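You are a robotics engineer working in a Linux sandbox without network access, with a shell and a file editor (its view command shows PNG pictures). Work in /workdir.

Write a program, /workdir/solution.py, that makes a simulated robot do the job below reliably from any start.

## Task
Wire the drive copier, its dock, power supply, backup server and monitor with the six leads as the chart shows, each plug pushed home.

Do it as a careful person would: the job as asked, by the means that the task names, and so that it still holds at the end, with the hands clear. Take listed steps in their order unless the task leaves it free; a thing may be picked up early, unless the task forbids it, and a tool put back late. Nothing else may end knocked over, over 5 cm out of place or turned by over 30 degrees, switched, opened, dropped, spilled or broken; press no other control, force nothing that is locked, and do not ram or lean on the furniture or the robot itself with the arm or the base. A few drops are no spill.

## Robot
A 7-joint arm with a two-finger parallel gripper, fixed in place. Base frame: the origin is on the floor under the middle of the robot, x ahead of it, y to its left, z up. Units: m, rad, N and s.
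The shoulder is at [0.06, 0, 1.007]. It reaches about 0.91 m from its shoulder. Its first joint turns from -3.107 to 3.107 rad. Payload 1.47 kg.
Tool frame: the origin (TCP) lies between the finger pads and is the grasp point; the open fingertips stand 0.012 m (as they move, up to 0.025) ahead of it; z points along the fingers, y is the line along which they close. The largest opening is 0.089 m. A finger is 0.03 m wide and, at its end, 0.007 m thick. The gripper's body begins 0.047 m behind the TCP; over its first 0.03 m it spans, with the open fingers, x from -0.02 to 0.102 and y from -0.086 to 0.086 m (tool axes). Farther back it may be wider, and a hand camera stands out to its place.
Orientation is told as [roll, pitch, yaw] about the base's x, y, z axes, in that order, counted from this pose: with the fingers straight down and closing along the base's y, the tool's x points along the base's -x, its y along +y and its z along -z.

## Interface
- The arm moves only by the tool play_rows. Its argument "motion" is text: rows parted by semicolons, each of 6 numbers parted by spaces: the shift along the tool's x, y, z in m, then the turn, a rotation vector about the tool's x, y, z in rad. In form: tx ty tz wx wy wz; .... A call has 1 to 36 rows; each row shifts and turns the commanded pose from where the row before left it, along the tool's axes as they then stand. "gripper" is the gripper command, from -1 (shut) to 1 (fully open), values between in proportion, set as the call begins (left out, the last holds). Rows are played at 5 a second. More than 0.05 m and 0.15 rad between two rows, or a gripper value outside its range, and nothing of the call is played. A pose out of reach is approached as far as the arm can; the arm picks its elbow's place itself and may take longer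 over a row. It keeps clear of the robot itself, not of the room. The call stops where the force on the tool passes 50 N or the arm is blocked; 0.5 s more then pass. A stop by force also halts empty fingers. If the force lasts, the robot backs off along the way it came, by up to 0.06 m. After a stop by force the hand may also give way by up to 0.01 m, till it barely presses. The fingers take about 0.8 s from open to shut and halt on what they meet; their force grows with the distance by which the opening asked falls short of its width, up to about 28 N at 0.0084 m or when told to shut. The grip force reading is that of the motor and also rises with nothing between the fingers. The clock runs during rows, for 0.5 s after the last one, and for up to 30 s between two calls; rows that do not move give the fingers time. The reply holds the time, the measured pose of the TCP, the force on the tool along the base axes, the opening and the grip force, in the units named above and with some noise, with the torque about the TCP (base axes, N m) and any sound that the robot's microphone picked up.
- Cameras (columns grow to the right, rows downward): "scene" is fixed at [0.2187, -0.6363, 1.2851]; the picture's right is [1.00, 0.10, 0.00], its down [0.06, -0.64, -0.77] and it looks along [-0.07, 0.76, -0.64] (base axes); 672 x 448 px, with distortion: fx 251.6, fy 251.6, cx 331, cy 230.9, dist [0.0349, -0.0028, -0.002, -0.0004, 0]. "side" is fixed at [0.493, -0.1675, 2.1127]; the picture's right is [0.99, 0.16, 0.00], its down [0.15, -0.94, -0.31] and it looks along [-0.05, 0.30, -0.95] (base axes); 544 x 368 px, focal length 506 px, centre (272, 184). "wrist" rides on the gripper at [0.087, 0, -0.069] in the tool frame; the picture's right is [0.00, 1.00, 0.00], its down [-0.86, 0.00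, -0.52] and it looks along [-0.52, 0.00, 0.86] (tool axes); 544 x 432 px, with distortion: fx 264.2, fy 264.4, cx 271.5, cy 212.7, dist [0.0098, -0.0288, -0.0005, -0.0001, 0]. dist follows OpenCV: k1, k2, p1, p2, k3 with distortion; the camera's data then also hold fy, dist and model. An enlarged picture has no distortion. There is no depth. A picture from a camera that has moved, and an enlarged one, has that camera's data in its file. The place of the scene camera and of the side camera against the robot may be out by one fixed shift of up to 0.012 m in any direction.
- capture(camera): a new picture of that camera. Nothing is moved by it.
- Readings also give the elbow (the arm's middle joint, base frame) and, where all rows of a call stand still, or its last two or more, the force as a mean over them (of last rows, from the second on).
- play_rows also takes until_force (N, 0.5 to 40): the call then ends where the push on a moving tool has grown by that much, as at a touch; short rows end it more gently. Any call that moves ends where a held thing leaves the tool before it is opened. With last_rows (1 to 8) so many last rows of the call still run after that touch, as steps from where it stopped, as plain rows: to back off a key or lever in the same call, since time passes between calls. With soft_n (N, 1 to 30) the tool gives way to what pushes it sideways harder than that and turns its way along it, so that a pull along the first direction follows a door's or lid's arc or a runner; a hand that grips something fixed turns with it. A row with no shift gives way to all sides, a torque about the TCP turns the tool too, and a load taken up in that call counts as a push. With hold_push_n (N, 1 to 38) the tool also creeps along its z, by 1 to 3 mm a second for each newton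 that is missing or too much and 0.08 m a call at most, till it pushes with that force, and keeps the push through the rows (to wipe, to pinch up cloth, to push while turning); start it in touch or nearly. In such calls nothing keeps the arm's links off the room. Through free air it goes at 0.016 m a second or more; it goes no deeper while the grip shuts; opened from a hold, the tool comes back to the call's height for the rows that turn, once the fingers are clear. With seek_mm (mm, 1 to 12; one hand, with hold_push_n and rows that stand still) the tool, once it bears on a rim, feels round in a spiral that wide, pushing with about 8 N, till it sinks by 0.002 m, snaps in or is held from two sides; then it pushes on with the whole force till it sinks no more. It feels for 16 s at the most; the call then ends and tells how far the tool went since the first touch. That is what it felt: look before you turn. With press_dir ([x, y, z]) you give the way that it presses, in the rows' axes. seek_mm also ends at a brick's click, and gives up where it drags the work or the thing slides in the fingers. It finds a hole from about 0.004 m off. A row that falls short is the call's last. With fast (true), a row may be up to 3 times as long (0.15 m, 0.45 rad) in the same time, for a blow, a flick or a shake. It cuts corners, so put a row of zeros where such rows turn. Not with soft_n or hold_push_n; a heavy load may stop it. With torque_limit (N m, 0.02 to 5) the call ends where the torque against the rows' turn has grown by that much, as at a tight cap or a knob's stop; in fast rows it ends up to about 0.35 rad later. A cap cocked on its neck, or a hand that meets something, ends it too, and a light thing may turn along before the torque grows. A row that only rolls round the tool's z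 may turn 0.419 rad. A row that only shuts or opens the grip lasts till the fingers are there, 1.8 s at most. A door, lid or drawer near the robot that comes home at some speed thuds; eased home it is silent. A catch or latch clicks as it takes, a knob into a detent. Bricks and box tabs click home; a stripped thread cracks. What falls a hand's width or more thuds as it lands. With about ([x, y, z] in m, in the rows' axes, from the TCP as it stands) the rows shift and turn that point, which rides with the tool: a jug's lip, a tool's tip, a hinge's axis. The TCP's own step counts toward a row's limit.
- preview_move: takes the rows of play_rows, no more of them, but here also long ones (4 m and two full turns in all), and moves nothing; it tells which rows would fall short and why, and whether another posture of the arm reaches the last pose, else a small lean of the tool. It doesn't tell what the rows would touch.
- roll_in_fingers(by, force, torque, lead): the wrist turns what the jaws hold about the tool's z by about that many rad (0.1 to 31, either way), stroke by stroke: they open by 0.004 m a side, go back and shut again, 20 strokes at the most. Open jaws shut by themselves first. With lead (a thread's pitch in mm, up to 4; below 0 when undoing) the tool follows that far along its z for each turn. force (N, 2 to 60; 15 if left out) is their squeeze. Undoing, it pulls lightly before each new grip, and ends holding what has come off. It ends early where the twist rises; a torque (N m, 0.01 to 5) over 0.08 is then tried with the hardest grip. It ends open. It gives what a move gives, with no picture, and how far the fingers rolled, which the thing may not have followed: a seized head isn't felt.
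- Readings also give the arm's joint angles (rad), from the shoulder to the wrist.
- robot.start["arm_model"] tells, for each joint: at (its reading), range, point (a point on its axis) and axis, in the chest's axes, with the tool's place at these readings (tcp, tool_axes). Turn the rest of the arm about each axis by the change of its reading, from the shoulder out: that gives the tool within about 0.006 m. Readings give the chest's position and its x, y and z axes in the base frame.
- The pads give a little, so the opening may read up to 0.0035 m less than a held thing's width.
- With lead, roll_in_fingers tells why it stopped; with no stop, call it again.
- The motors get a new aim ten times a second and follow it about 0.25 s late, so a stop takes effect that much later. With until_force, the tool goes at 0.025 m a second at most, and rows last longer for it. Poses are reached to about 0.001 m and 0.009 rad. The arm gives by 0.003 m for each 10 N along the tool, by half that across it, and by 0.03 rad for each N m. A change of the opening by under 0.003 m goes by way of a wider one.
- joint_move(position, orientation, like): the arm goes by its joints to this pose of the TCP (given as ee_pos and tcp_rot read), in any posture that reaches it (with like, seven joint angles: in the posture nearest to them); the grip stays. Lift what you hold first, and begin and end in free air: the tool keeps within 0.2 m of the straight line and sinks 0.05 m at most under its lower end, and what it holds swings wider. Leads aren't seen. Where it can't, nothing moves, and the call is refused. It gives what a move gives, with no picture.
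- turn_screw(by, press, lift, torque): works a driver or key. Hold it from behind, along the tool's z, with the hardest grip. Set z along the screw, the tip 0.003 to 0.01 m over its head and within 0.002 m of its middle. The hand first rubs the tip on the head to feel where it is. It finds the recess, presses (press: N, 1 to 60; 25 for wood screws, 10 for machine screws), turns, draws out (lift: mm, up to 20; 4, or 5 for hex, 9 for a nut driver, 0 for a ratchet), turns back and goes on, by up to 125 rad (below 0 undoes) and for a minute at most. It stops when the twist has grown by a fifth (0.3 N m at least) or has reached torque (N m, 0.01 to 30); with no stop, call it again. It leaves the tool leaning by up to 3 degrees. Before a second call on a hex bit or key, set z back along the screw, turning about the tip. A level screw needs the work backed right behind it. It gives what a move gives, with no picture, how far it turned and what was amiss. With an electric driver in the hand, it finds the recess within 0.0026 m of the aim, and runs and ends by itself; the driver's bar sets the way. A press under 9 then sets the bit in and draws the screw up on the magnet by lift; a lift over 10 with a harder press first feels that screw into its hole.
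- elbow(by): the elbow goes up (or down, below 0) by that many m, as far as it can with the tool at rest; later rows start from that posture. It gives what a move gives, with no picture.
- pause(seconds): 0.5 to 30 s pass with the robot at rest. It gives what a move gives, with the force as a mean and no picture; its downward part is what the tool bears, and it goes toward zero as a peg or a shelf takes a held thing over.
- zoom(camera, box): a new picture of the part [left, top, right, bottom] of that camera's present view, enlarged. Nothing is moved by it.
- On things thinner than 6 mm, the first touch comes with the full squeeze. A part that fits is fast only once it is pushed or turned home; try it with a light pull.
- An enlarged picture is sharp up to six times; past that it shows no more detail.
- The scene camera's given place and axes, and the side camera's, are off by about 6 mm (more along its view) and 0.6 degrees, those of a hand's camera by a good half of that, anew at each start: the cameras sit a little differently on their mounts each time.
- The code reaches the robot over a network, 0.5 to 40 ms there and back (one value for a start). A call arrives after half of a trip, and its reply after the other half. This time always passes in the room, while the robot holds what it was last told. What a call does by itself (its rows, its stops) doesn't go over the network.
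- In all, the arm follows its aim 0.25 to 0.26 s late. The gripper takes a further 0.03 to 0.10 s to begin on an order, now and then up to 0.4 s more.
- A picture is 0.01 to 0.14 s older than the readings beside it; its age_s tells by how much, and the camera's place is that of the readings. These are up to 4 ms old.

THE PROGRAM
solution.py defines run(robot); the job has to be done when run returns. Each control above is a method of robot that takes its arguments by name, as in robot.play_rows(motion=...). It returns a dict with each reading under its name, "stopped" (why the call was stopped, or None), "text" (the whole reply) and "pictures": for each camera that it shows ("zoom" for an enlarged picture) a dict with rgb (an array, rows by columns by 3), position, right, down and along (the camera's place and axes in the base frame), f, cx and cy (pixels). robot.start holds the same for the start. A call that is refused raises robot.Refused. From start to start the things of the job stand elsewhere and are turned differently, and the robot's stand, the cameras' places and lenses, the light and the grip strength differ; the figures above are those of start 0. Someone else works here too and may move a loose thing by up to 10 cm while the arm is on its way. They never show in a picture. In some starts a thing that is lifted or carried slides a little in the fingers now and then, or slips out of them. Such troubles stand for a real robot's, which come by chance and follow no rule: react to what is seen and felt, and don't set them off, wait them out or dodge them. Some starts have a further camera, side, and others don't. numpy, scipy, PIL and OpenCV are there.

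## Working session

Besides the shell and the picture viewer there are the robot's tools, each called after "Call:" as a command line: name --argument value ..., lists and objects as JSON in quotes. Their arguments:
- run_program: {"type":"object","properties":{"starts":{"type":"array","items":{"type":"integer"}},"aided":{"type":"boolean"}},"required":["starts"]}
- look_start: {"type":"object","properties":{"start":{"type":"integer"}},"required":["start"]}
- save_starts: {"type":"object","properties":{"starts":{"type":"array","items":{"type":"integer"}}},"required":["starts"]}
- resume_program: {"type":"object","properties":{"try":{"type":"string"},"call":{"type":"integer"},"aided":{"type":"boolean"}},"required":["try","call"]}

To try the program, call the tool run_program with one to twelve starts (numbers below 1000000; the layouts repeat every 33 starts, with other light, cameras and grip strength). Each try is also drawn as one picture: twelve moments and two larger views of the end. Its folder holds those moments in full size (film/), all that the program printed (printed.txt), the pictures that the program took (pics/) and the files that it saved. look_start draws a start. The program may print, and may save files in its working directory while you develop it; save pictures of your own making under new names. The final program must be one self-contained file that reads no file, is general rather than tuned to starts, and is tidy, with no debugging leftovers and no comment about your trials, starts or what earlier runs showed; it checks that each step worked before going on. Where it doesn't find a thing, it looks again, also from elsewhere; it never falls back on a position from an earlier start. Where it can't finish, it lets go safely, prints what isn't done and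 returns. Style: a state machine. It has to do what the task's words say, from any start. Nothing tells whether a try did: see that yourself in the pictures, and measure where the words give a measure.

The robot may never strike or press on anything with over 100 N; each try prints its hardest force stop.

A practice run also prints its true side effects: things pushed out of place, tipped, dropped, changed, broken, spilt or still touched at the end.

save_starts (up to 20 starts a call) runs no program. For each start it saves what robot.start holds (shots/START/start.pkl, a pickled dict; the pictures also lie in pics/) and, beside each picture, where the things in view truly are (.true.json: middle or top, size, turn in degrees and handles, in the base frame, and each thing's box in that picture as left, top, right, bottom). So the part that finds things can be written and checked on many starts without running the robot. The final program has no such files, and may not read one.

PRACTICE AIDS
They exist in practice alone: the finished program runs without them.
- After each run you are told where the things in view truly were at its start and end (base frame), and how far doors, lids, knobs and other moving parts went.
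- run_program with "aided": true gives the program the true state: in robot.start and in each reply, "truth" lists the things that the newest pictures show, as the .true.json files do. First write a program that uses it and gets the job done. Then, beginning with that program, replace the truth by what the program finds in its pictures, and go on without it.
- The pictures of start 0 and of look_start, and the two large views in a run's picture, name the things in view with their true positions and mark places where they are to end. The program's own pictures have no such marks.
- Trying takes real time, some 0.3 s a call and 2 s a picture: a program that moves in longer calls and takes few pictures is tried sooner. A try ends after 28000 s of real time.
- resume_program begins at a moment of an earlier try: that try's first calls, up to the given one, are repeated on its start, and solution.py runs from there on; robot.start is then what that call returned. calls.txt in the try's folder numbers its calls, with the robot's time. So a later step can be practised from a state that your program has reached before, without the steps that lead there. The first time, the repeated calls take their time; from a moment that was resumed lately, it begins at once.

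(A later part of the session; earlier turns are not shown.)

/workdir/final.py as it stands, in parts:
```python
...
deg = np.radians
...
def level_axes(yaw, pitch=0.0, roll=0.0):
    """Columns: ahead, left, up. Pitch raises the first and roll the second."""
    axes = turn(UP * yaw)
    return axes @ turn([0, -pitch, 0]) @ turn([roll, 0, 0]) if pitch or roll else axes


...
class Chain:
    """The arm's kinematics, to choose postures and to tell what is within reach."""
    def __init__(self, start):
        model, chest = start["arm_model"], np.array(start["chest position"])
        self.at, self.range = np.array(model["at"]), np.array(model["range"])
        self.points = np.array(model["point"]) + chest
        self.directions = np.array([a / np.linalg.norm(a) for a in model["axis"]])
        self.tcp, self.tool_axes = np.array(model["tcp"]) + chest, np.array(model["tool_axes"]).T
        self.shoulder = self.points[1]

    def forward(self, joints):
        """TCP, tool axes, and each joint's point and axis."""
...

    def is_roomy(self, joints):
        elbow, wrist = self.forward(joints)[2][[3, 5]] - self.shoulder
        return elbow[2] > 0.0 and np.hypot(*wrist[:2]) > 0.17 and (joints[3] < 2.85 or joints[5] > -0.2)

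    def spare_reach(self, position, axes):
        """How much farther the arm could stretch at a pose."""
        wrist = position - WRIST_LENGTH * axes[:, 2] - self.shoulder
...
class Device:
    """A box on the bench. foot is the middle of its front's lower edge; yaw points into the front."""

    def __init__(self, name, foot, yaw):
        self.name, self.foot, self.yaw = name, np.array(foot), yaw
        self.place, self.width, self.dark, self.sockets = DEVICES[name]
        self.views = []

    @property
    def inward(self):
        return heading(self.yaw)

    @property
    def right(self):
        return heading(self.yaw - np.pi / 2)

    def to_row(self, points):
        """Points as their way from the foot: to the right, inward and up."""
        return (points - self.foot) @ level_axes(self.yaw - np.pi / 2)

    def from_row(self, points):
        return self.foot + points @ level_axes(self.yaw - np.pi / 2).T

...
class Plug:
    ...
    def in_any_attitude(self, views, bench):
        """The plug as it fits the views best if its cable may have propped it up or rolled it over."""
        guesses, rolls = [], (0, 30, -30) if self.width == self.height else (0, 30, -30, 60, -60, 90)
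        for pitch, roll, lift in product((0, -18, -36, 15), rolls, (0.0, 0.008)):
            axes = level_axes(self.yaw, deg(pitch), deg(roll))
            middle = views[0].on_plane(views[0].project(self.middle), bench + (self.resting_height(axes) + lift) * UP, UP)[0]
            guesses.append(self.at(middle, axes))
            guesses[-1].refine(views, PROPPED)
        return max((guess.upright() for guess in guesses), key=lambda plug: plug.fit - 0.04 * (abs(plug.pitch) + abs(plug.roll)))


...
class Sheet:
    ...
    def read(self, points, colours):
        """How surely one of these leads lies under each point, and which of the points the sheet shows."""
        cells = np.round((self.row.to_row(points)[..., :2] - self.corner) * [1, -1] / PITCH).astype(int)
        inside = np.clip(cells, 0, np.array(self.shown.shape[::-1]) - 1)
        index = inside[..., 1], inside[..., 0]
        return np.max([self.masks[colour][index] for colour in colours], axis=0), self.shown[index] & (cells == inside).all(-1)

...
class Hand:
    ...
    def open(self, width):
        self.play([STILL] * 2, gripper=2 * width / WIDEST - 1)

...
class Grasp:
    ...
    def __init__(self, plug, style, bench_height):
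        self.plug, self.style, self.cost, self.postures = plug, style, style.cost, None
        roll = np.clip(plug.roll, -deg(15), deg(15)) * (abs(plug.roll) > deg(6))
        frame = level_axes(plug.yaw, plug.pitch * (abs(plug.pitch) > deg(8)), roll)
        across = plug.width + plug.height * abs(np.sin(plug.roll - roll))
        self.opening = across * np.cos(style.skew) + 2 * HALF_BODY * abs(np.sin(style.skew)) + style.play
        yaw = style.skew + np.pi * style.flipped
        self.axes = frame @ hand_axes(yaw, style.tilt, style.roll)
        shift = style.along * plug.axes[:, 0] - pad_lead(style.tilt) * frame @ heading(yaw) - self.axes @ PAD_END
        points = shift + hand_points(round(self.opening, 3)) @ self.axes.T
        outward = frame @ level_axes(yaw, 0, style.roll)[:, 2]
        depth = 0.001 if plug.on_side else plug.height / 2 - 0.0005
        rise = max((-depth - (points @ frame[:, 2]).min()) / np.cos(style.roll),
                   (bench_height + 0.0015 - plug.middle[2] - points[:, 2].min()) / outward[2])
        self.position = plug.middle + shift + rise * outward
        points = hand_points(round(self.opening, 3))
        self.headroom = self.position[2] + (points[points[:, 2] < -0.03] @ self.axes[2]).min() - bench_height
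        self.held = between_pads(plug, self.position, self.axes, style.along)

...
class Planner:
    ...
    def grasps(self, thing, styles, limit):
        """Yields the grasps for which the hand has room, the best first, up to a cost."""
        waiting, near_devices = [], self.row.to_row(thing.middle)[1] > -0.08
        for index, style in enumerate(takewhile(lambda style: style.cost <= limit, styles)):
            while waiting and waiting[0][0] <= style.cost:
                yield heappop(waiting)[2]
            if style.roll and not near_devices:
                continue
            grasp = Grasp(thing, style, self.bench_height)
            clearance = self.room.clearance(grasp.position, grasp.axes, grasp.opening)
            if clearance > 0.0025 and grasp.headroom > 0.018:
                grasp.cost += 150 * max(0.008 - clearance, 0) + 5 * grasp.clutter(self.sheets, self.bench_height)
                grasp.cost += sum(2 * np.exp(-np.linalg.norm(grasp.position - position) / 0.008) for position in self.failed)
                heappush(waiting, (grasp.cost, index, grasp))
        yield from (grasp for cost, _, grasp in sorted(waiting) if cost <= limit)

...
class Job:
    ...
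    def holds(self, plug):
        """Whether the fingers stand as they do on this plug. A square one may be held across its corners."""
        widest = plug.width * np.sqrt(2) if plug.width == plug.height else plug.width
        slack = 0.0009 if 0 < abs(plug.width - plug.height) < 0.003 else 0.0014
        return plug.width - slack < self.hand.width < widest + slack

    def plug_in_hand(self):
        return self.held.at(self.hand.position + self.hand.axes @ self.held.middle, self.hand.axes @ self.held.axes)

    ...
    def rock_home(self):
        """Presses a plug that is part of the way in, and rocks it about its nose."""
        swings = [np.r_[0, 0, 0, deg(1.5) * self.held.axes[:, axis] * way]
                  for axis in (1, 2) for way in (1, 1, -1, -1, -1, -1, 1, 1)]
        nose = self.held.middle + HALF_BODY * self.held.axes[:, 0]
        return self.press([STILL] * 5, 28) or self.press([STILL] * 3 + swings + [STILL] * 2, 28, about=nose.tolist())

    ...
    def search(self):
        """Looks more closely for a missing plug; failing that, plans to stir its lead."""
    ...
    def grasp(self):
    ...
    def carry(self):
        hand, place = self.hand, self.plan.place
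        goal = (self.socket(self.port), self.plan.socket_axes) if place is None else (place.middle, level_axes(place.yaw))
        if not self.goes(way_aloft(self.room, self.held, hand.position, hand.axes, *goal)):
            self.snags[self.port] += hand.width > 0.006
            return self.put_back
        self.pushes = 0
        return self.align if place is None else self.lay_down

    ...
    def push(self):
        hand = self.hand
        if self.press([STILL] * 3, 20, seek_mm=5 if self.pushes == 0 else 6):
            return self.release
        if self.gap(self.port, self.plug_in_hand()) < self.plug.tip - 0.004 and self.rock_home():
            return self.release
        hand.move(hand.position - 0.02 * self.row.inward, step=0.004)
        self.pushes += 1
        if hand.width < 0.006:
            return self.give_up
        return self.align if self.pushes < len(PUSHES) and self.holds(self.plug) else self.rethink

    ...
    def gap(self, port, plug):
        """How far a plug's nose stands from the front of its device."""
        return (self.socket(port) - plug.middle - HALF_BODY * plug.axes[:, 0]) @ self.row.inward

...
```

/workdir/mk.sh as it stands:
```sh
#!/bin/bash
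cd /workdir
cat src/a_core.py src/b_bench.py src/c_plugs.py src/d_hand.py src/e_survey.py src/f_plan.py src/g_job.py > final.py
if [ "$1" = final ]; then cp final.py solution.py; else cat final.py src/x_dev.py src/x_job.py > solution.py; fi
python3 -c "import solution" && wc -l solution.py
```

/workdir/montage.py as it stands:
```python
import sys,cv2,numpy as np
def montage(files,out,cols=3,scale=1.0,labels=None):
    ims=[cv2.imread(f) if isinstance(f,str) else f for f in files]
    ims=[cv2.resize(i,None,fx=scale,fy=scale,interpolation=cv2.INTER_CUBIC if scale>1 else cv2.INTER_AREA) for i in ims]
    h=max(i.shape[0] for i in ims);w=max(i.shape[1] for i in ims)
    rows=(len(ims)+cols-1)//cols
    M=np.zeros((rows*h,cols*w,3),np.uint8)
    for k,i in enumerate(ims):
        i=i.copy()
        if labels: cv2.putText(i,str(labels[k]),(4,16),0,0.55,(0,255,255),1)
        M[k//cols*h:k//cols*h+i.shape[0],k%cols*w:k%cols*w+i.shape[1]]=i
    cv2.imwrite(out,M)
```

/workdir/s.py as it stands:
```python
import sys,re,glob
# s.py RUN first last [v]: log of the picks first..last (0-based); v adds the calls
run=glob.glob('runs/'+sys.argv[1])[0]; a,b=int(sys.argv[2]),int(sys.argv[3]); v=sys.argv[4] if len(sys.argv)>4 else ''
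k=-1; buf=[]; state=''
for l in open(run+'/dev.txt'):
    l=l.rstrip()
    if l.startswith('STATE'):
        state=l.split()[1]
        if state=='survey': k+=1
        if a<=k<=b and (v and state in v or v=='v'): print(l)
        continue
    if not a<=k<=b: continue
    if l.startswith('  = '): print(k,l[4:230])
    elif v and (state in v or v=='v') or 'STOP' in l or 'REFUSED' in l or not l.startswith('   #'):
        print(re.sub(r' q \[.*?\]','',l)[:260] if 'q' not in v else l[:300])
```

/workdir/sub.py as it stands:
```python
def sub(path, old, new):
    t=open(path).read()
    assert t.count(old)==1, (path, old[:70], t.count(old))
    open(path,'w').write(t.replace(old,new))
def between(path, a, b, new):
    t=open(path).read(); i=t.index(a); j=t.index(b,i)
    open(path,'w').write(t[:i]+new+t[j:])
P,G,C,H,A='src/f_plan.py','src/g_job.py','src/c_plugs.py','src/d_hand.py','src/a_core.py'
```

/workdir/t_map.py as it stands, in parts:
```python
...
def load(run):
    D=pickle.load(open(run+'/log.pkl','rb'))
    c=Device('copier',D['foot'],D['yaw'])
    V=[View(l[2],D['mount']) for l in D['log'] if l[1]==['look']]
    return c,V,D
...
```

```bash
cd /workdir && export OMP_NUM_THREADS=1 OPENBLAS_NUM_THREADS=1 && cat > t_elb.py <<'E'
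from p import *
import re
np.set_printoptions(precision=2,suppress=True,linewidth=200)
bad=[];ok=[]
for run in sorted(glob.glob('runs/02[07]*')):
    n=int(run.split('start')[1]); ch=Chain(pickle.load(open('shots/%d/start.pkl'%(n%33),'rb')))
    for l in open(run+'/dev.txt'):
        m=re.search(r' q \[(.*?)\]',l)
        if not m: continue
        q=np.array([float(x) for x in m[1].split()])
        e,w=ch.forward(q)[2][[3,5]]-ch.shoulder
        if "robot's body" in l or 'out of reach' in l or 'short' in l:
            print(n,l.split()[0],l.split()[2][:28],q,e,w,re.search(r"\[['\"].*",l)[0][:110]); bad.append(e)
        elif 'play_rows' in l: ok.append(np.r_[e,q])
ok=np.array(ok)
print(len(ok))
for x in (-0.05,-0.08,-0.1,-0.12,-0.15,-0.18):
    s=ok[ok[:,0]<x]; print(x,len(s),np.histogram(s[:,1],[-.4,-.2,-.15,-.1,-.05,0,.05,.1,.15,.2,.4])[0])
E
python3 t_elb.py | cut -c1-260
```

```text
111 #384 press<push [-0.2  1.4  0.2  0.5  0.8  0.8 -1.4] [ 0.29 -0.05 -0.  ] [ 0.64 -0.1  -0.04] ['out of reach, approached as far as the arm can: row 3 (row 3: the arm is stretched; short by 0.0 m and 0.0 r
122 #408 move<rise<swing_to<swing [ 0.4  1.2 -0.5  0.4 -0.1  2.2  2.4] [0.28 0.09 0.06] [0.6  0.2  0.14] ['out of reach, approached as far as the arm can: row 4 (row 4: the arm is stretched; short by 0.031 m and 0.0
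122 #409 move<rise<swing_to<swing [ 0.4  1.2 -0.5  0.4 -0.1  2.2  2.4] [0.28 0.09 0.06] [0.6  0.2  0.14] ['out of reach, approached as far as the arm can: row 1 (row 1: the arm is stretched; short by 0.025 m and 0.0
122 #614 move<rise<swing_to<swing [-0.4  1.2  0.3  0.4  0.4  1.9 -2. ] [ 0.27 -0.1   0.06] [ 0.6  -0.22  0.13] ['out of reach, approached as far as the arm can: row 3 (row 3: the arm is stretched; short by 0.031 m and 0.0
122 #615 move<rise<swing_to<swing [-0.4  1.2  0.5  0.5  0.3  1.9 -1.9] [ 0.28 -0.09  0.06] [ 0.61 -0.18  0.11] ['out of reach, approached as far as the arm can: row 1 (row 1: the arm is stretched; short by 0.028 m and 0.0
123 #709 move<goes<carry [-0.6 -0.1  1.3  2.8  2.3  0.5 -3.1] [0.02 0.05 0.29] [0.18 0.15 0.  ] ["out of reach, approached as far as the arm can: row 1 (row 1: the arm would meet the robot's body; short by 
123 #710 move<goes<carry [-0.6 -0.1  1.3  2.8  2.3  0.5 -3.1] [0.02 0.05 0.29] [0.18 0.15 0.  ] ["out of reach, approached as far as the arm can: row 1 (row 1: the arm would meet the robot's body; short by 
123 #713 move<let_go<give_up [-0.6 -0.1  1.2  2.8  2.2  0.5 -3. ] [0.02 0.05 0.29] [0.2  0.14 0.  ] ["out of reach, approached as far as the arm can: row 1 (row 1: the arm would meet the robot's body; short by 
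127 #89 move<rise<swing_to<swing [ 0.7  1.1 -0.3  0.4  0.1  2.4  2.9] [0.23 0.17 0.09] [0.49 0.37 0.19] ['out of reach, approached as far as the arm can: row 4 (row 4: the arm is stretched; short by 0.021 m and 0.0
127 #90 move<rise<swing_to<swing [ 0.7  1.1 -0.3  0.4  0.1  2.4  2.9] [0.23 0.17 0.09] [0.49 0.37 0.19] ['out of reach, approached as far as the arm can: row 1 (row 1: the arm is stretched; short by 0.016 m and 0.0
129 #395 move<rise<swing_to<swing [ 0.2  1.1  0.6  0.4 -0.4  2.5 -3. ] [0.27 0.08 0.09] [0.59 0.18 0.21] ['out of reach, approached as far as the arm can: row 1 (row 1: the arm is stretched; short by 0.005 m and 0.0
129 #448 press<push [-0.1  1.4  0.   0.5  0.6  1.  -1.2] [ 0.3  -0.03 -0.  ] [ 0.64 -0.06 -0.04] ['out of reach, approached as far as the arm can: row 3 (row 3: the arm is stretched; short by 0.0 m and 0.0 r
130 #234 move<rise<swing_to<swing [ 1.5  1.2 -0.7  0.4  0.6  2.4  3.1] [0.05 0.28 0.07] [0.12 0.62 0.15] ['out of reach, approached as far as the arm can: row 3 (row 3: joint 7 at its end (1 is at the shoulder); sho
130 #235 move<rise<swing_to<swing [ 1.5  1.2 -0.7  0.4  0.6  2.4  3.1] [0.05 0.28 0.07] [0.12 0.62 0.15] ['out of reach, approached as far as the arm can: row 1 (row 1: joint 7 at its end (1 is at the shoulder); sho
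130 #580 move<goes<carry [-0.4 -0.5  1.8  2.5  3.1  0.3 -2.5] [-0.12  0.11  0.25] [0.03 0.32 0.02] ["out of reach, approached as far as the arm can: row 10 (row 10: the arm would meet the robot's body; short b
130 #581 move<goes<carry [-0.4 -0.5  1.8  2.5  3.1  0.3 -2.5] [-0.12  0.11  0.25] [0.03 0.32 0.02] ["out of reach, approached as far as the arm can: row 1 (row 1: the arm would meet the robot's body; short by 
130 #642 move<goes<carry [-0.1 -0.4  1.5  2.7  2.9  0.3 -2.5] [-0.1   0.06  0.27] [0.04 0.27 0.02] ["out of reach, approached as far as the arm can: row 9 (row 9: the arm would meet the robot's body; short by 
130 #643 move<goes<carry [-0.1 -0.4  1.5  2.7  2.9  0.3 -2.5] [-0.1   0.06  0.27] [0.04 0.27 0.02] ["out of reach, approached as far as the arm can: row 1 (row 1: the arm would meet the robot's body; short by 
130 #735 move<goes<carry [-0.5 -0.6  1.8  2.5  3.   0.2 -2.3] [-0.13  0.13  0.24] [0.06 0.32 0.01] ["out of reach, approached as far as the arm can: row 16 (row 16: the arm would meet the robot's body; short b
130 #736 move<goes<carry [-0.5 -0.6  1.8  2.5  3.   0.2 -2.3] [-0.13  0.13  0.24] [0.06 0.32 0.01] ["out of reach, approached as far as the arm can: row 1 (row 1: the arm would meet the robot's body; short by 
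130 #793 move<goes<carry [-0.5 -0.6  1.8  2.4  3.   0.1 -2.3] [-0.13  0.13  0.24] [0.06 0.35 0.03] ["out of reach, approached as far as the arm can: row 13 (row 13: the arm would meet the robot's body; short b
130 #794 move<goes<carry [-0.5 -0.6  1.8  2.4  3.   0.1 -2.3] [-0.13  0.13  0.24] [0.06 0.35 0.03] ["out of reach, approached as far as the arm can: row 1 (row 1: the arm would meet the robot's body; short by 
130 #858 move<goes<carry [-0.5 -0.6  1.8  2.5  3.   0.2 -2.3] [-0.13  0.13  0.24] [0.06 0.32 0.01] ["out of reach, approached as far as the arm can: row 15 (row 15: the arm would meet the robot's body; short b
130 #859 move<goes<carry [-0.5 -0.6  1.8  2.5  3.   0.2 -2.3] [-0.13  0.13  0.24] [0.06 0.32 0.01] ["out of reach, approached as far as the arm can: row 1 (row 1: the arm would meet the robot's body; short by 
8005
-0.05 376 [24 12 12 55 66 56 31 26 39 55]
-0.08 199 [23  4  7 34 29 37 24 13 12 16]
-0.1 141 [23  3  5 26 16 26 14 10  8 10]
-0.12 89 [21  2  3 13 12 17  8  4  7  2]
-0.15 34 [13  1  0  4  5  7  3  0  1  0]
-0.18 13 [6 1 0 0 0 4 2 0 0 0]
```

```bash
cd /workdir && export OMP_NUM_THREADS=1 OPENBLAS_NUM_THREADS=1 && cat > t_elb2.py <<'E'
from p import *
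import re
np.set_printoptions(precision=1,suppress=True,linewidth=200)
H=[]
for run in sorted(glob.glob('runs/02[07]*')):
    n=int(run.split('start')[1])
    t=open(run+'/dev.txt').read()
    for k,part in enumerate(t.split('STATE survey')[1:]):
        L=[l for l in part.split('\n') if re.search('goes<|press<',l)]
        if not L: continue
        Q=np.array([[float(x) for x in re.search(r' q \[(.*?)\]',l)[1].split()] for l in L])
        bad=any("robot's body" in l for l in L)
        m=np.abs(Q).max(0); H.append(m)
        if m[4]>2.3 or bad: print(n,k,'BAD'*bad,Q[0],Q[np.abs(Q[:,4]).argmax()],re.search('= plan.*',part)[0][:90])
H=np.array(H); print(len(H)); print(np.histogram(H[:,4],[0,1,1.5,2,2.3,2.6,2.8,3.2])[0]); print(np.histogram(H[:,6],[0,1,1.5,2,2.3,2.6,2.8,3.0,3.2])[0])
E
python3 t_elb2.py | cut -c1-220; grep -n "preview" -r src/x_*.py | head -5
```

```text
107 12  [-0.4  0.8  0.6  1.7  0.1  1.3 -2.4] [-0.6 -0.4  1.7  2.6  3.1  0.3 -2.6] = plan tilt 45 skew 0 roll 0 flip 0 along -10 open 22 cost 0.6 direct
107 14  [ 1.5  0.6 -0.2  2.  -0.5  1.5  2.7] [ 1.5  0.3 -0.2  2.5 -2.6  0.9  3.1] = plan tilt 60 skew 0 roll 0 flip 0 along -7 open 22 cost 0.3 direct
107 17  [-0.   0.4  0.2  2.2  0.4  1.2 -2.7] [ 0.3  0.2  0.3  2.5  2.8  0.4 -3. ] = plan tilt 45 skew 0 roll 0 flip 0 along -10 open 22 cost 0.0 direct
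107 18  [ 0.5  1.  -0.2  1.6 -2.9 -1.4 -0. ] [ 0.5  1.  -0.2  1.6 -2.9 -1.4 -0. ] = plan tilt 45 skew 0 roll 0 flip 0 along -10 open 22 cost 0.0 direct
107 47  [ 0.6  0.8  0.3  1.7 -2.7 -1.   0.8] [ 0.6  0.8  0.3  1.7 -2.7 -1.   0.8] = plan tilt 38 skew 0 roll 0 flip 0 along -11 open 27 cost 0.7 direct
107 58  [ 2.   0.5 -0.1  2.   2.8 -0.6 -1.6] [ 1.1  0.7  0.4  1.7  2.9 -1.2  0.3] = plan tilt 15 skew 0 roll 0 flip 1 along 0 open 21 cost 2.8 via red (-395.0 -235.0 20.8) 
107 59  [ 1.8 -0.1 -0.1  2.9 -1.9  0.6  2.7] [ 2.1 -0.6 -1.9  2.4 -2.9  0.1  2.2] = plan tilt 45 skew 0 roll 0 flip 0 along -10 open 27 cost 0.6 direct
108 2  [ 1.1  0.7 -0.3  1.8 -0.7  1.2  2.4] [ 1.3  0.4 -0.2  2.3 -2.6  0.5  2.9] = plan tilt 53 skew 0 roll 0 flip 0 along -9 open 22 cost 2.4 direct
108 6  [ 0.1  0.5  0.3  2.1  0.7  1.  -2.4] [ 0.2  0.2  0.4  2.4  2.8  0.3 -3. ] = plan tilt 45 skew 0 roll 0 flip 0 along -10 open 22 cost 0.0 direct
108 8  [ 0.4  0.7  0.7  2.   2.   0.2 -2.8] [ 0.1  0.4  0.3  2.3  2.7  0.5 -3. ] = plan tilt 53 skew -12 roll 0 flip 0 along -9 open 28 cost 3.3 direct
108 12  [ 0.6  0.4  0.4  2.3  1.3  0.6 -2.4] [ 0.3  0.4  0.1  2.2  2.4  0.4 -2.7] = plan tilt 45 skew 0 roll 0 flip 0 along -10 open 27 cost 0.4 direct
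109 2  [-0.8  0.1  0.2  2.6  0.8  1.  -2.7] [-0.9 -0.7  1.6  2.8  3.   0.2 -2.1] = plan tilt 45 skew 0 roll 0 flip 0 along -10 open 27 cost 0.2 direct
109 3  [-1.2  0.8  0.3  1.6  0.6  1.2 -2.3] [-1.   0.1  0.7  2.7  2.8  0.5 -3. ] = plan tilt 45 skew 0 roll 0 flip 0 along -10 open 22 cost 0.0 direct
109 4  [-0.4  0.2  0.2  2.6 -1.3  0.8  2.6] [ 0.1 -0.2 -0.1  2.8 -3.1  0.2  3.1] = plan tilt 45 skew 0 roll 0 flip 0 along -10 open 22 cost 0.0 direct
109 5  [ 0.7  0.4 -0.9  2.4 -0.8  0.7  2.4] [ 0.7 -0.7 -1.7  2.6 -2.9 -0.   1.8] = plan tilt 45 skew 0 roll 0 flip 0 along 7 open 22 cost 2.7 via white (-155.0 -145.0 6.0)
109 8  [-0.7 -0.1  0.2  2.8  2.5  0.4 -2.8] [-1.7 -0.2  1.8  2.7  3.1  0.5 -2.9] = plan tilt 45 skew 0 roll 0 flip 0 along -10 open 22 cost 0.3 direct
109 9  [-0.7 -0.1  0.2  2.8  2.5  0.5 -2.8] [-0.7 -0.3  0.8  2.9  3.   0.5 -2.8] = plan tilt 45 skew 0 roll 0 flip 0 along -10 open 22 cost 1.6 direct
109 10  [-1.5 -0.2  1.1  2.9  2.7  0.5 -2.7] [-1.5 -0.4  1.7  2.8  3.1  0.7 -2.7] = plan tilt 45 skew 0 roll 0 flip 0 along -13 open 22 cost 2.8 direct
109 12  [-1.8  0.9  1.1  2.  -0.8  1.7 -2.8] [-2.4  1.7  1.2  2.7 -2.4  0.7  0.6] = plan tilt 45 skew 0 roll 0 flip 0 along -10 open 22 cost 0.5 direct
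110 6  [ 1.1  0.1  0.3  2.6  2.1  0.3 -2.5] [ 0.7  0.2  0.   2.5  3.   0.3 -3. ] = plan tilt 38 skew 24 roll 0 flip 0 along -14 open 37 cost 4.7 direct
110 10  [ 0.1  0.9  0.1  1.6 -2.8 -1.3  0.4] [ 0.1  0.9  0.1  1.6 -2.8 -1.3  0.4] = plan tilt 45 skew 0 roll 0 flip 0 along -10 open 22 cost 0.0 direct
110 11  [-0.3  0.6  0.9  2.2 -0.4  1.5 -2.8] [-0.5 -0.7  1.8  2.5  3.   0.3 -2.1] = plan tilt 45 skew 0 roll 0 flip 0 along -10 open 22 cost 0.1 direct
110 13  [-0.4  0.5  0.3  2.   0.8  0.9 -2.3] [-0.1  0.3  0.5  2.4  2.6  0.4 -3. ] = plan tilt 45 skew 0 roll 0 flip 0 along -10 open 25 cost 0.0 direct
111 5  [-0.2  0.6  0.2  1.7  0.4  1.  -2.2] [ 0.7  0.2  0.1  2.3  2.5 -0.1 -2.5] = plan tilt 30 skew 12 roll 0 flip 0 along -15 open 24 cost 2.5 direct
111 6  [ 0.   1.  -0.   1.5 -2.4 -1.2  0.6] [ 0.   1.  -0.   1.5 -2.4 -1.2  0.6] = plan tilt 45 skew 0 roll 0 flip 0 along -10 open 22 cost 1.1 direct
111 7  [-0.5  0.7  0.2  1.7  0.5  1.2 -2.4] [ 0.   0.4  0.4  2.2  2.5  0.3 -2.9] = plan tilt 45 skew 0 roll 0 flip 0 along -10 open 22 cost 0.0 direct
112 0  [ 0.5  0.4  0.5  2.3  1.4  0.6 -2.4] [ 0.3  0.2  0.2  2.5  2.8  0.4 -3. ] = plan tilt 45 skew 0 roll 0 flip 0 along -10 open 27 cost 0.2 direct
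112 7  [-0.1  0.2  0.2  2.6  0.9  1.  -2.6] [ 0.7  0.2 -0.   2.5  3.   0.4 -3.1] = plan tilt 45 skew 0 roll 0 flip 0 along -10 open 22 cost 0.0 direct
112 8  [ 0.4  0.8  0.   1.8 -2.8 -1.3  0.2] [ 0.4  0.8  0.   1.8 -2.8 -1.3  0.2] = plan tilt 45 skew 0 roll 0 flip 0 along -10 open 22 cost 0.1 direct
112 15  [-0.4  0.5  0.3  2.1  0.8  0.9 -2.4] [-0.1  0.3  0.5  2.4  2.4  0.4 -2.9] = plan tilt 45 skew 0 roll 0 flip 0 along -10 open 25 cost 0.2 direct
113 0  [ 0.1  1.1  0.   1.3 -2.6 -1.4  0.7] [ 0.1  1.1  0.   1.3 -2.6 -1.4  0.7] = plan tilt 45 skew 0 roll 0 flip 0 along -10 open 22 cost 0.7 direct
113 3  [ 0.9  0.6  0.4  2.   0.7  0.7 -2.1] [ 0.6  0.3  0.1  2.3  2.6  0.2 -2.7] = plan tilt 38 skew 0 roll 0 flip 0 along -11 open 27 cost 1.1 direct
113 6  [ 0.3  0.9  0.3  1.7 -2.7 -1.1  0.7] [ 0.3  0.9  0.3  1.7 -2.7 -1.1  0.7] = plan tilt 45 skew 0 roll 0 flip 0 along -10 open 27 cost 5.0 direct
113 10  [ 0.   0.3  0.3  2.3  0.8  1.  -2.5] [ 0.2 -0.   0.5  2.6  3.   0.4 -3. ] = plan tilt 45 skew 0 roll 0 flip 0 along -10 open 22 cost 0.0 direct
113 11  [-0.4  0.4  0.7  2.3  0.3  1.1 -2.5] [-0.6 -0.4  1.7  2.6  3.   0.3 -2.5] = plan tilt 45 skew 0 roll 0 flip 0 along -10 open 22 cost 0.0 direct
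113 14  [-0.4  0.6  0.3  1.9  0.7  1.1 -2.3] [-0.2  0.3  0.5  2.4  2.4  0.4 -2.9] = plan tilt 45 skew 0 roll 0 flip 0 along -10 open 25 cost 0.1 direct
113 20  [ 0.5  0.   0.3  2.8  2.3  0.7 -2.9] [ 0.3  0.3  0.1  2.5  2.6  0.6 -3. ] = plan tilt 53 skew 0 roll 0 flip 0 along -9 open 27 cost 1.1 direct
114 3  [-0.6  0.1  0.3  2.7  1.3  0.8 -2.6] [-0.9 -0.7  1.6  2.7  3.   0.2 -2.1] = plan tilt 45 skew 0 roll 0 flip 0 along -10 open 27 cost 0.0 direct
114 4  [-1.   0.9  0.2  1.3  0.3  1.6 -2.7] [-0.8  0.1  0.6  2.6  2.8  0.3 -3. ] = plan tilt 45 skew 0 roll 0 flip 0 along -10 open 22 cost 0.6 direct
114 5  [ 0.3  0.6 -0.8  2.2 -0.4  0.9  2.3] [ 0.9 -0.4 -1.   2.9 -2.8  0.3  2.5] = plan tilt 45 skew 0 roll 0 flip 0 along -13 open 18 cost 2.1 direct
114 10  [-1.7  0.8  1.   2.  -0.6  1.6 -2.8] [-2.3  1.6  1.2  2.6 -2.5  0.6  0.7] = plan tilt 45 skew 0 roll 0 flip 0 along -10 open 22 cost 0.6 direct
114 19  [-0.6  0.   0.2  2.7  0.8  1.  -2.8] [-0.9 -0.5  1.4  2.8  3.   0.3 -2.4] = plan tilt 45 skew 0 roll 0 flip 0 along -10 open 27 cost 0.0 direct
115 7  [-0.4  0.7  0.2  1.7  0.4  1.4 -2.6] [ 0.1  0.5  0.4  2.1  2.4  0.2 -2.7] = plan tilt 45 skew 0 roll 0 flip 0 along -10 open 31 cost 0.0 direct
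115 8  [ 0.1  1.1  0.2  1.3 -2.7 -1.4  0.7] [ 0.1  1.1  0.2  1.3 -2.7 -1.4  0.7] = plan tilt 45 skew 0 roll 0 flip 0 along -10 open 22 cost 0.0 direct
115 9  [ 0.7  1.  -0.3  1.5 -2.8 -1.4 -0.1] [ 0.7  0.9 -0.3  1.5 -2.9 -1.5 -0.1] = plan tilt 38 skew 0 roll 0 flip 0 along -11 open 22 cost 0.2 direct
115 18  [-0.4  0.3  0.4  2.4  1.5  0.6 -2.5] [ 0.2  0.4  0.3  2.2  2.6  0.2 -2.9] = plan tilt 45 skew 0 roll 0 flip 0 along -10 open 25 cost 0.4 direct
116 0  [ 0.6  0.4  0.6  2.2  2.   0.2 -2.6] [ 0.3  0.2  0.3  2.4  2.8  0.3 -2.9] = plan tilt 45 skew 0 roll 0 flip 0 along -10 open 27 cost 1.0 direct
116 2  [-0.1  1.1  0.1  1.1 -2.4 -1.2  1. ] [-0.1  1.1  0.1  1.1 -2.4 -1.2  1. ] = plan tilt 45 skew 0 roll 0 flip 0 along -10 open 22 cost 0.0 direct
116 3  [ 1.3  0.6 -0.4  2.1 -1.1  1.   2.5] [ 1.5  0.4 -0.2  2.3 -2.5  0.7  3. ] = plan tilt 60 skew -24 roll 0 flip 0 along -7 open 32 cost 1.5 direct
116 7  [ 0.4  0.9  0.1  1.6 -2.8 -1.4  0.3] [ 0.4  0.9  0.1  1.6 -2.8 -1.4  0.3] = plan tilt 45 skew 0 roll 0 flip 0 along -10 open 22 cost 0.0 direct
116 11  [-0.3  0.8  0.3  1.6  0.6  1.2 -2.3] [ 0.   0.4  0.4  2.2  2.4  0.3 -2.8] = plan tilt 45 skew 0 roll 0 flip 0 along -10 open 25 cost 0.6 direct
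116 12  [ 0.7  0.3  0.4  2.4  1.   0.7 -2.3] [ 0.5  0.4  0.1  2.2  2.4  0.2 -2.6] = plan tilt 38 skew 0 roll 0 flip 0 along -11 open 27 cost 1.0 direct
117 2  [-0.1  0.7  0.2  1.7  0.4  1.3 -2.5] [ 0.4  0.2  0.2  2.3  2.7  0.2 -2.9] = plan tilt 38 skew 0 roll 0 flip 0 along -11 open 22 cost 1.4 direct
117 3  [-0.3  0.7  0.7  2.  -0.4  1.5 -2.9] [-0.8 -0.2  1.6  2.7  3.   0.4 -2.7] = plan tilt 45 skew 0 roll 0 flip 0 along -10 open 22 cost 0.0 direct
117 6  [ 0.5  0.4  0.5  2.3  1.4  0.6 -2.4] [ 0.3  0.3  0.2  2.4  2.6  0.4 -2.9] = plan tilt 45 skew 0 roll 0 flip 0 along -10 open 27 cost 1.9 direct
117 13  [ 0.6  0.2  0.3  2.6  1.4  0.7 -2.6] [ 0.3  0.3  0.   2.4  2.4  0.5 -2.7] = plan tilt 45 skew 0 roll 0 flip 0 along -10 open 27 cost 0.4 direct
118 1  [ 1.2  0.3 -0.4  2.4 -2.   0.6  2.7] [ 1.3  0.5 -0.2  2.  -2.5  0.4  2.8] = plan tilt 53 skew 0 roll 0 flip 0 along -9 open 22 cost 1.6 direct
118 2  [ 0.2  0.8  0.2  1.6  0.6  1.2 -2.3] [ 0.7  0.3  0.1  2.3  3.   0.3 -3.1] = plan tilt 45 skew 0 roll 0 flip 0 along -10 open 22 cost 0.0 direct
118 4  [ 1.5  0.6 -0.3  2.  -0.9  0.8  2.3] [ 1.   0.3 -0.1  2.1 -2.6  0.   2.7] = plan tilt 45 skew 0 roll 0 flip 0 along -10 open 18 cost 3.7 direct
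118 7  [ 0.7  0.6  0.4  1.9  0.8  0.7 -2. ] [ 0.6  0.3  0.1  2.2  2.6  0.1 -2.7] = plan tilt 38 skew 0 roll 0 flip 0 along -11 open 27 cost 1.5 direct
118 20  [ 0.6  0.3  0.3  2.4  1.   0.7 -2.3] [ 2.1  0.8 -0.7  1.6  3.1 -0.3 -2.2] = plan tilt 38 skew 0 roll 0 flip 0 along -11 open 27 cost 1.8 direct
119 0  [ 0.   1.2  0.3  1.  -2.7 -1.3  0.9] [ 0.   1.2  0.3  1.  -2.7 -1.3  0.9] = plan tilt 45 skew 0 roll 0 flip 0 along -10 open 22 cost 0.2 direct
119 4  [-0.4  0.3  0.2  2.4  0.9  1.  -2.6] [ 0.2  0.2  0.3  2.5  2.8  0.4 -3.1] = plan tilt 45 skew 0 roll 0 flip 0 along -10 open 22 cost 0.0 direct
119 5  [-0.3  0.4  0.6  2.2 -0.   1.3 -2.8] [-0.8 -0.1  1.7  2.6  3.   0.3 -2.9] = plan tilt 45 skew 0 roll 0 flip 0 along -10 open 22 cost 0.2 direct
119 8  [ 0.3  0.1  0.1  2.7  2.3  0.7 -2.9] [ 0.3  0.3  0.1  2.5  2.6  0.6 -2.9] = plan tilt 53 skew 24 roll 0 flip 0 along -12 open 37 cost 4.1 direct
119 11  [-0.7  0.8  0.8  2.3 -2.1 -0.3  0.6] [ 0.   1.4  1.4  2.4 -2.5  1.5  1.8] = plan tilt 45 skew 0 roll 0 flip 0 along -10 open 27 cost 0.2 direct
119 14  [ 0.5  0.3  0.4  2.4  1.   0.8 -2.5] [ 0.2  0.3  0.1  2.4  2.4  0.4 -2.7] = plan tilt 45 skew 0 roll 0 flip 0 along -10 open 27 cost 0.9 direct
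119 15  [ 0.2  0.7  0.6  2.2 -2.7 -0.6  1. ] [ 0.2  0.7  0.6  2.2 -2.7 -0.6  1. ] = plan tilt 38 skew 0 roll 0 flip 0 along -11 open 27 cost 1.2 direct
120 1  [ 1.1  0.2 -0.1  2.5 -1.7  0.6  2.5] [ 1.3  0.3 -0.   2.3 -2.4  0.5  2.7] = plan tilt 45 skew 0 roll 0 flip 0 along -10 open 23 cost 0.0 direct
120 5  [ 0.   0.4  0.4  2.3  1.1  0.8 -2.4] [ 0.2  0.   0.5  2.6  3.   0.3 -3. ] = plan tilt 45 skew 0 roll 0 flip 0 along -10 open 22 cost 0.0 direct
120 9  [ 1.4  0.5 -0.1  2.1  1.4  0.8 -2.3] [ 1.   0.  -0.4  2.7  2.7  0.5 -2.9] = plan tilt 45 skew 0 roll 0 flip 0 along -10 open 27 cost 0.0 direct
120 10  [ 0.9  0.6  0.3  2.   0.7  0.8 -2.2] [ 2.4  0.7 -0.9  1.9  3.1 -0.3 -2.1] = plan tilt 38 skew 0 roll 0 flip 0 along -11 open 27 cost 0.2 direct
120 12  [-0.3  0.8  0.2  1.5  0.5  1.4 -2.5] [-0.   0.3  0.4  2.3  2.4  0.3 -2.8] = plan tilt 45 skew 0 roll 0 flip 0 along -10 open 25 cost 0.2 direct
120 13  [ 0.9  0.5  0.3  2.1  0.7  1.  -2.4] [ 0.4  0.1  0.   2.6  2.5  0.4 -2.7] = plan tilt 45 skew 0 roll 0 flip 0 along -10 open 27 cost 0.1 direct
121 3  [ 0.1  0.9  0.3  1.7 -2.7 -1.1  0.7] [ 0.1  0.9  0.3  1.7 -2.7 -1.1  0.7] = plan tilt 45 skew 0 roll 0 flip 0 along -10 open 22 cost 0.0 direct
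121 11  [-0.3  0.6  0.3  1.9  0.7  1.  -2.3] [-0.   0.2  0.5  2.4  2.6  0.3 -2.9] = plan tilt 45 skew 0 roll 0 flip 0 along -10 open 25 cost 0.0 direct
121 16  [ 0.7  0.4  0.5  2.3  1.4  0.5 -2.4] [ 0.4  0.1  0.2  2.5  2.8  0.4 -2.9] = plan tilt 45 skew 0 roll 0 flip 0 along -10 open 27 cost 0.0 direct
122 2  [ 1.   0.2  0.2  2.5  1.9  0.5 -2.6] [ 0.6  0.2 -0.1  2.4  2.5  0.4 -2.7] = plan tilt 45 skew 0 roll 0 flip 0 along -10 open 27 cost 0.2 direct
122 3  [ 0.8  1.2  0.1  1.  -2.4 -1.2  1. ] [ 0.7  1.1  0.2  1.1 -2.5 -1.3  1. ] = plan tilt 45 skew 0 roll 0 flip 0 along -10 open 27 cost 0.4 direct
122 4  [-0.   1.2  0.3  1.  -2.6 -1.2  1.1] [-0.   1.2  0.3  1.  -2.6 -1.2  1.1] = plan tilt 45 skew 0 roll 0 flip 0 along -10 open 22 cost 0.5 direct
122 12  [-0.2  0.3  0.2  2.3  0.9  1.  -2.5] [ 0.2  0.2  0.4  2.4  2.8  0.3 -3. ] = plan tilt 45 skew 0 roll 0 flip 0 along -10 open 22 cost 0.0 direct
122 20  [ 0.7  0.5  0.5  2.1  1.4  0.4 -2.3] [ 0.3  0.4  0.1  2.2  2.4  0.4 -2.7] = plan tilt 45 skew -12 roll 0 flip 0 along -13 open 33 cost 1.4 direct
123 3  [ 0.7  0.3  0.3  2.4  1.5  0.6 -2.5] [ 0.5  0.2  0.1  2.5  2.8  0.5 -3. ] = plan tilt 45 skew 0 roll 0 flip 0 along -13 open 27 cost 1.2 direct
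123 4  [-0.1  1.1  0.3  1.2 -2.7 -1.3  0.9] [-0.1  1.1  0.3  1.2 -2.7 -1.3  0.9] = plan tilt 45 skew 0 roll 0 flip 0 along -10 open 23 cost 0.9 direct
123 8  [-0.7  0.6  0.6  2.   0.2  1.2 -2.5] [-0.4  0.   1.1  2.6  3.   0.3 -3.1] = plan tilt 45 skew 0 roll 0 flip 0 along -10 open 22 cost 0.0 direct
123 20 BAD [-0.6 -0.1  1.3  2.8  2.3  0.5 -3.1] [-0.6 -0.1  1.3  2.8  2.3  0.5 -3.1] = plan tilt 38 skew 0 roll 0 flip 0 along -11 open 27 cost 2.4 direct
123 21  [ 0.8  0.4  0.4  2.3  1.   0.8 -2.4] [ 0.4  0.2  0.1  2.4  2.6  0.4 -2.8] = plan tilt 45 skew 0 roll 0 flip 0 along -10 open 27 cost 0.1 direct
123 24  [-0.6  0.3  0.9  2.5  0.9  0.7 -2.8] [-0.6 -0.4  1.7  2.6  3.   0.3 -2.4] = plan tilt 45 skew 0 roll 0 flip 0 along -10 open 26 cost 0.6 direct
124 2  [-0.9  0.2  0.9  2.7  1.1  0.7 -2.6] [-0.9 -0.8  1.7  2.6  3.   0.1 -2. ] = plan tilt 45 skew 0 roll 0 flip 0 along -10 open 27 cost 0.8 direct
124 3  [-0.9  0.8  0.1  1.5  0.3  1.6 -2.7] [-0.8  0.   0.7  2.7  3.   0.4 -3.1] = plan tilt 45 skew 0 roll 0 flip 0 along -10 open 23 cost 0.5 direct
124 5  [-0.1  0.4 -0.2  2.2 -0.6  1.2  2.9] [ 0.3  0.1 -0.1  2.6 -2.9  0.4  3. ] = plan tilt 45 skew 0 roll 0 flip 0 along -10 open 22 cost 0.0 direct
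124 6  [-1.2  0.4  0.2  2.2  0.5  1.2 -2.7] [-0.9  0.1  0.4  2.6  2.4  0.5 -2.8] = plan tilt 45 skew 0 roll 0 flip 0 along -10 open 22 cost 0.0 direct
124 17  [-0.2 -0.1  0.1  2.8  0.8  0.9 -2.6] [-0.9 -0.5  1.5  2.7  3.1  0.1 -2.3] = plan tilt 38 skew 0 roll 0 flip 0 along -11 open 27 cost 0.8 direct
125 1  [-0.1  0.9  0.3  1.7 -2.7 -1.1  0.7] [-0.1  0.9  0.3  1.7 -2.7 -1.1  0.7] = plan tilt 45 skew 0 roll 0 flip 0 along -10 open 22 cost 0.0 direct
125 3  [ 0.7  0.5  0.4  2.1  1.2  0.6 -2.2] [ 0.5  0.1  0.2  2.4  3.   0.3 -3.1] = plan tilt 45 skew 0 roll 0 flip 0 along -10 open 27 cost 0.0 direct
125 6  [ 1.6  0.5 -0.8  2.2  0.7  1.3 -3. ] [ 2.2  0.7 -0.9  2.   2.9 -0.2 -2.1] = plan tilt 38 skew 0 roll 0 flip 0 along -11 open 22 cost 0.6 direct
125 12  [-0.2  0.5  0.3  2.1  1.   0.8 -2.3] [ 0.2  0.4  0.3  2.2  2.6  0.3 -2.9] = plan tilt 45 skew 0 roll 0 flip 0 along -10 open 25 cost 0.0 direct
125 14  [ 0.8  0.4  0.3  2.2  0.9  0.6 -2.3] [ 0.5  0.2  0.1  2.4  2.7  0.3 -2.8] = plan tilt 45 skew 0 roll 0 flip 0 along -10 open 27 cost 1.6 direct
126 2  [ 0.7  0.7  0.5  1.8  1.   0.4 -2. ] [ 1.4  0.3 -0.5  2.3  3.1  0.3 -2.9] = plan tilt 45 skew -12 roll 0 flip 0 along -10 open 33 cost 0.8 direct
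126 7  [ 0.6  0.6  0.3  1.8 -0.   1.4 -2.9] [ 1.9  0.8 -0.5  1.6  2.8 -0.4 -2. ] = plan tilt 38 skew 0 roll 0 flip 0 along -11 open 22 cost 1.1 direct
126 9  [ 1.3  0.7 -0.7  1.9  0.7  1.5 -3. ] [ 2.   0.6 -0.8  2.   2.8 -0.  -2.1] = plan tilt 45 skew 0 roll 0 flip 0 along -10 open 22 cost 0.0 direct
126 11  [ 1.   0.8  0.5  1.7  0.9  0.5 -1.9] [ 1.1  0.3 -0.4  2.3  2.8  0.3 -2.8] = plan tilt 45 skew 0 roll 0 flip 0 along -10 open 27 cost 0.1 direct
126 14  [ 0.9  0.7  0.2  1.6  0.5  1.3 -2.4] [ 2.2  1.  -0.8  1.5  3.1 -0.4 -2.1] = plan tilt 45 skew 0 roll 0 flip 0 along -10 open 27 cost 0.4 direct
126 18  [ 0.   0.7  0.2  1.6  0.3  1.4 -2.5] [ 0.5  0.3  0.2  2.2  2.5  0.  -2.6] = plan tilt 38 skew 0 roll 0 flip 0 along -14 open 21 cost 2.6 direct
126 20  [ 0.2  0.4  0.3  2.2  1.2  0.7 -2.3] [ 0.4  0.5  0.2  2.   2.5  0.1 -2.7] = plan tilt 45 skew 0 roll 0 flip 0 along -10 open 31 cost 0.0 direct
127 3  [ 1.1  0.4 -0.3  2.2 -1.2  0.7  2.4] [ 1.1  0.5 -0.1  2.  -2.5  0.3  2.7] = plan tilt 45 skew 0 roll 0 flip 0 along -10 open 22 cost 0.0 direct
127 9  [ 0.   0.9  0.1  1.4  0.3  1.6 -2.7] [ 0.4  0.3  0.2  2.3  2.8  0.3 -2.9] = plan tilt 45 skew 0 roll 0 flip 0 along -10 open 23 cost 0.0 direct
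127 10  [ 0.6  0.7 -0.1  1.7 -0.3  1.4  2.7] [ 0.5  0.3  0.3  2.2 -3.   0.2  2.9] = plan tilt 45 skew 0 roll 0 flip 0 along -10 open 22 cost 0.0 direct
128 3  [ 0.2  0.6  0.4  2.   1.1  0.6 -2.2] [ 0.2  0.3  0.3  2.2  2.5  0.2 -2.8] = plan tilt 45 skew -12 roll 0 flip 0 along -10 open 32 cost 1.3 direct
128 5  [ 0.4  1.1  0.2  0.9  0.1  1.8 -2.7] [ 0.8  0.3 -0.   2.2  2.8  0.1 -2.8] = plan tilt 45 skew 0 roll 0 flip 0 along 0 open 22 cost 2.8 via white (-140.0 -115.0 6.0)
128 10  [ 0.4  0.6  0.1  1.8  0.2  1.4 -2.9] [ 1.8  0.5 -0.7  2.   3.1 -0.1 -2.6] = plan tilt 38 skew 0 roll 0 flip 0 along -11 open 22 cost 0.8 direct
129 7  [-0.3  0.8  0.2  1.7  0.6  1.5 -2.6] [ 0.1  0.4  0.3  2.3  2.7  0.6 -3.1] = plan tilt 60 skew 0 roll 0 flip 0 along -7 open 22 cost 0.9 direct
129 8  [-0.4  0.7  0.7  1.8 -0.4  1.6 -2.8] [ 0.4  0.2  0.3  2.4  2.9  0.2 -3.1] = plan tilt 45 skew 0 roll 0 flip 0 along -10 open 23 cost 0.1 direct
130 1  [ 0.1  1.   0.3  1.4 -2.7 -1.2  0.8] [ 0.1  1.   0.3  1.4 -2.7 -1.2  0.8] = plan tilt 45 skew 0 roll 0 flip 0 along -10 open 22 cost 0.7 direct
130 5  [ 1.1  0.3  0.3  2.4  2.1  0.4 -2.6] [ 0.7  0.2 -0.2  2.4  2.5  0.5 -2.8] = plan tilt 45 skew 0 roll 0 flip 0 along -10 open 27 cost 0.3 direct
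130 9  [-0.3  0.3  0.2  2.3  0.7  1.1 -2.6] [ 0.2  0.3  0.3  2.4  2.9  0.3 -3.1] = plan tilt 45 skew 0 roll 0 flip 0 along -10 open 23 cost 0.0 direct
130 10  [-0.5  0.5  0.8  2.2 -0.2  1.4 -2.8] [-0.7 -0.4  1.6  2.6  2.7  0.4 -2.3] = plan tilt 45 skew 0 roll 0 flip 0 along -10 open 23 cost 0.2 direct
130 13  [ 0.7  0.2  0.2  2.5  1.4  0.7 -2.5] [ 0.4  0.3 -0.   2.3  2.4  0.4 -2.7] = plan tilt 45 skew 0 roll 0 flip 0 along -10 open 27 cost 0.1 direct
130 14 BAD [ 0.2  0.1  0.9  2.7  1.6  0.6 -2.6] [-0.4 -0.5  1.8  2.5  3.1  0.3 -2.5] = plan tilt 45 skew 0 roll 0 flip 0 along -10 open 27 cost 0.6 direct
130 16 BAD [-0.2  0.2  1.   2.6  1.1  0.6 -2.5] [-0.1 -0.4  1.5  2.7  2.9  0.3 -2.5] = plan tilt 45 skew 0 roll 0 flip 0 along 7 open 27 cost 2.4 via green (-365.0 -160.0 5.5)
130 19 BAD [-0.1  0.3  0.2  2.4  1.1  0.8 -2.5] [-0.5 -0.6  1.8  2.5  3.   0.2 -2.3] = plan tilt 45 skew 0 roll 0 flip 0 along -10 open 27 cost 0.0 direct
130 21 BAD [-0.5 -0.1  0.8  2.8  1.9  0.7 -2.6] [-0.5 -0.6  1.8  2.4  3.   0.1 -2.3] = plan tilt 45 skew 12 roll 0 flip 0 along -10 open 32 cost 0.7 direct
130 23 BAD [-0.5  0.1  0.8  2.7  2.   0.5 -2.7] [-0.5 -0.6  1.8  2.5  3.   0.2 -2.3] = plan tilt 45 skew 0 roll 0 flip 0 along -10 open 27 cost 0.4 direct
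130 26  [-0.1 -0.4  1.3  2.9  2.8  0.3 -2.3] [-0.1 -0.4  1.3  2.9  2.8  0.3 -2.3] = plan tilt 38 skew 0 roll 0 flip 0 along -11 open 27 cost 1.3 direct
389
[63 66 59 52 56 30 63]
[60 38 16 31 68 77 60 39]
src/x_dev.py:23:            if name not in('zoom','capture','preview_move'): s.last=r
```

```bash
cd /workdir && grep -h "#580 \|#582 " runs/027_start130/dev.txt | cut -c1-330; python3 - <<'E'
from sub import *
sub(G,"""        if self.gap(self.port, self.plug_in_hand()) < self.plug.tip - 0.004 and self.rock_home():
            return self.release
""","""        part_way_in = hand.width > 0.006 and self.gap(self.port, self.plug_in_hand()) < self.plug.tip - 0.004
        if part_way_in and self.rock_home():
            return self.release
""")
sub(G,"""            self.snags[self.port] += hand.width > 0.006
            return self.put_back
""","""            if hand.width > 0.006 and hand.reply["stopped"]:
                self.snags[self.port] += 1
            elif hand.width > 0.006:
                hand.chain.dead_ends.append(hand.joints)
            return self.put_back
""")
sub(A,"""        self.shoulder = self.points[1]
""","""        self.shoulder, self.dead_ends = self.points[1], []
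""")
sub(A,"""    def is_roomy(self, joints):
        elbow, wrist = self.forward(joints)[2][[3, 5]] - self.shoulder
        return elbow[2] > 0.0 and np.hypot(*wrist[:2]) > 0.17 and (joints[3] < 2.85 or joints[5] > -0.2)
""","""    def is_roomy(self, joints):
        \"\"\"Whether a posture keeps clear of the robot itself, and of those in which the arm has got stuck.\"\"\"
        elbow, wrist = self.forward(joints)[2][[3, 5]] - self.shoulder
        return (elbow[2] > 0.0 and np.hypot(*wrist[:2]) > 0.17 and (joints[3] < 2.85 or joints[5] > -0.2)
                and all(np.linalg.norm(joints - stuck) > 0.7 for stuck in self.dead_ends))
""")
sub(P,"""        roll = np.clip(plug.roll, -deg(15), deg(15)) * (abs(plug.roll) > deg(6))
        frame = level_axes(plug.yaw, plug.pitch * (abs(plug.pitch) > deg(8)), roll)
        across = plug.width + plug.height * abs(np.sin(plug.roll - roll))
""","""        roll = np.clip(plug.roll, -deg(15), deg(15)) * (abs(plug.roll) > deg(6) and not plug.is_square)
        frame = level_axes(plug.yaw, plug.pitch * (abs(plug.pitch) > deg(8)), roll)
        across = plug.width + (plug.height - 2 * plug.rounding) * abs(np.sin(plug.roll - roll))
""")
sub(C,"""    @property
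    def yaw(self):
""","""    @property
    def is_square(self):
        return self.height == self.width

    @property
    def yaw(self):
""")
sub(C,"(0, 30, -30) if self.width == self.height else","(0, 30, -30) if self.is_square else")
sub(G,"if plug.width == plug.height else plug.width","if plug.is_square else plug.width")
sub(P,"""        waiting, near_devices = [], self.row.to_row(thing.middle)[1] > -0.08
""","""        waiting, near_devices = [], self.row.to_row(thing.middle)[1] > -0.08
        askew = 0 if thing.is_square else max(abs(thing.roll) - deg(15), 0) / (1 + len(self.rests))
""")
sub(P,"""                grasp.cost += sum(2 * np.exp(""","""                grasp.cost += 12 * askew * style.direct
                grasp.cost += sum(2 * np.exp(""")
E
./mk.sh; python3 s.py 027_start125 0 1 2>&1 | cut -c1-200 | head -40
```

```text
   #580 play_rows move<goes<carry t 922.4 p [0.2086, 0.4263, 0.8232] F [0.1, 0.1, -0.2] w 0.0172 q [-0.4 -0.5  1.8  2.5  3.1  0.3 -2.5]  ["out of reach, approached as far as the arm can: row 10 (row 10: the arm would meet the robot's body; short by 0.01 m and 0.122 rad)"]
   #582 play_rows move<put_back t 927.4 p [0.155, 0.3569, 0.8267] F [-0.3, 0.1, 0.0] w 0.0172 q [-0.  -0.2  1.   2.7  1.5  0.9 -2.4]  
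1789 solution.py
0 loose r(-330 -76)80/1.00 | r(-339 -127)80/0.99 | g(-430 -57)79/0.94 | g(-440 -108)79/0.93 | w(32 -116)104/0.81 | w(44 -167)104/0.79 | b(-18 -254)86/0.91 | b(-14 -202)85/0.88 | y(225 -114)118/0.95 | 
0 chose purple (205.9 -194.8 6.0) yaw 110 pitch -0 roll -0 fit 0.99 ('monitor', 'SCREEN')
0 plug purple (206.2 -194.0 9.2) yaw 109 pitch -1 roll 26 fit 0.91
0 plan tilt 45 skew 0 roll 0 flip 0 along -10 open 33 cost 0.3 direct
0 inhand vs held: d (2.8 0.0 -4.3) pitch 2.6 fit 0.94 w 21.6
   #91 play_rows press<push t 131.5 p [0.7503, 0.093, 0.8089] F [0.1, -0.2, -0.2] w 0.0 STOP ['the tool went since the first touch: [0.0014, 0.0117, 0.0052]', 'stopped in row 3: the held thing left th
0 rock from -0.8 False
0 nose (-4.7 -14.7 1.6) -> give_up
1 loose r(-329 -76)80/1.00 | r(-338 -127)80/1.00 | g(-439 -108)79/0.93 | g(-429 -57)79/0.92 | w(32 -116)104/0.83 | w(44 -167)104/0.81 | b(-13 -202)86/0.88 | b(-18 -254)85/0.87 | y(225 -113)118/0.97 | 
1 chose black (-13.5 -201.7 6.5) yaw 86 pitch -0 roll 0 fit 0.88 ('copier', 'POWER')
1 plug black (-12.7 -201.6 6.4) yaw 85 pitch -5 roll 1 fit 0.92
1 plan tilt 45 skew 0 roll 0 flip 0 along -10 open 22 cost 0.0 direct
1 inhand vs held: d (3.8 0.0 -2.9) pitch -0.2 fit 0.91 w 11.9
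   #131 play_rows press<push t 203.8 p [0.4377, 0.402, 0.7952] F [-0.4, -0.3, 0.3] w 0.0119 STOP ['the tool went since the first touch: [0.005, 0.0063, 0.0013]', 'heard: snap', 'stopped in row 3: it s
1 nose (-1.4 1.0 -2.8) -> release
```

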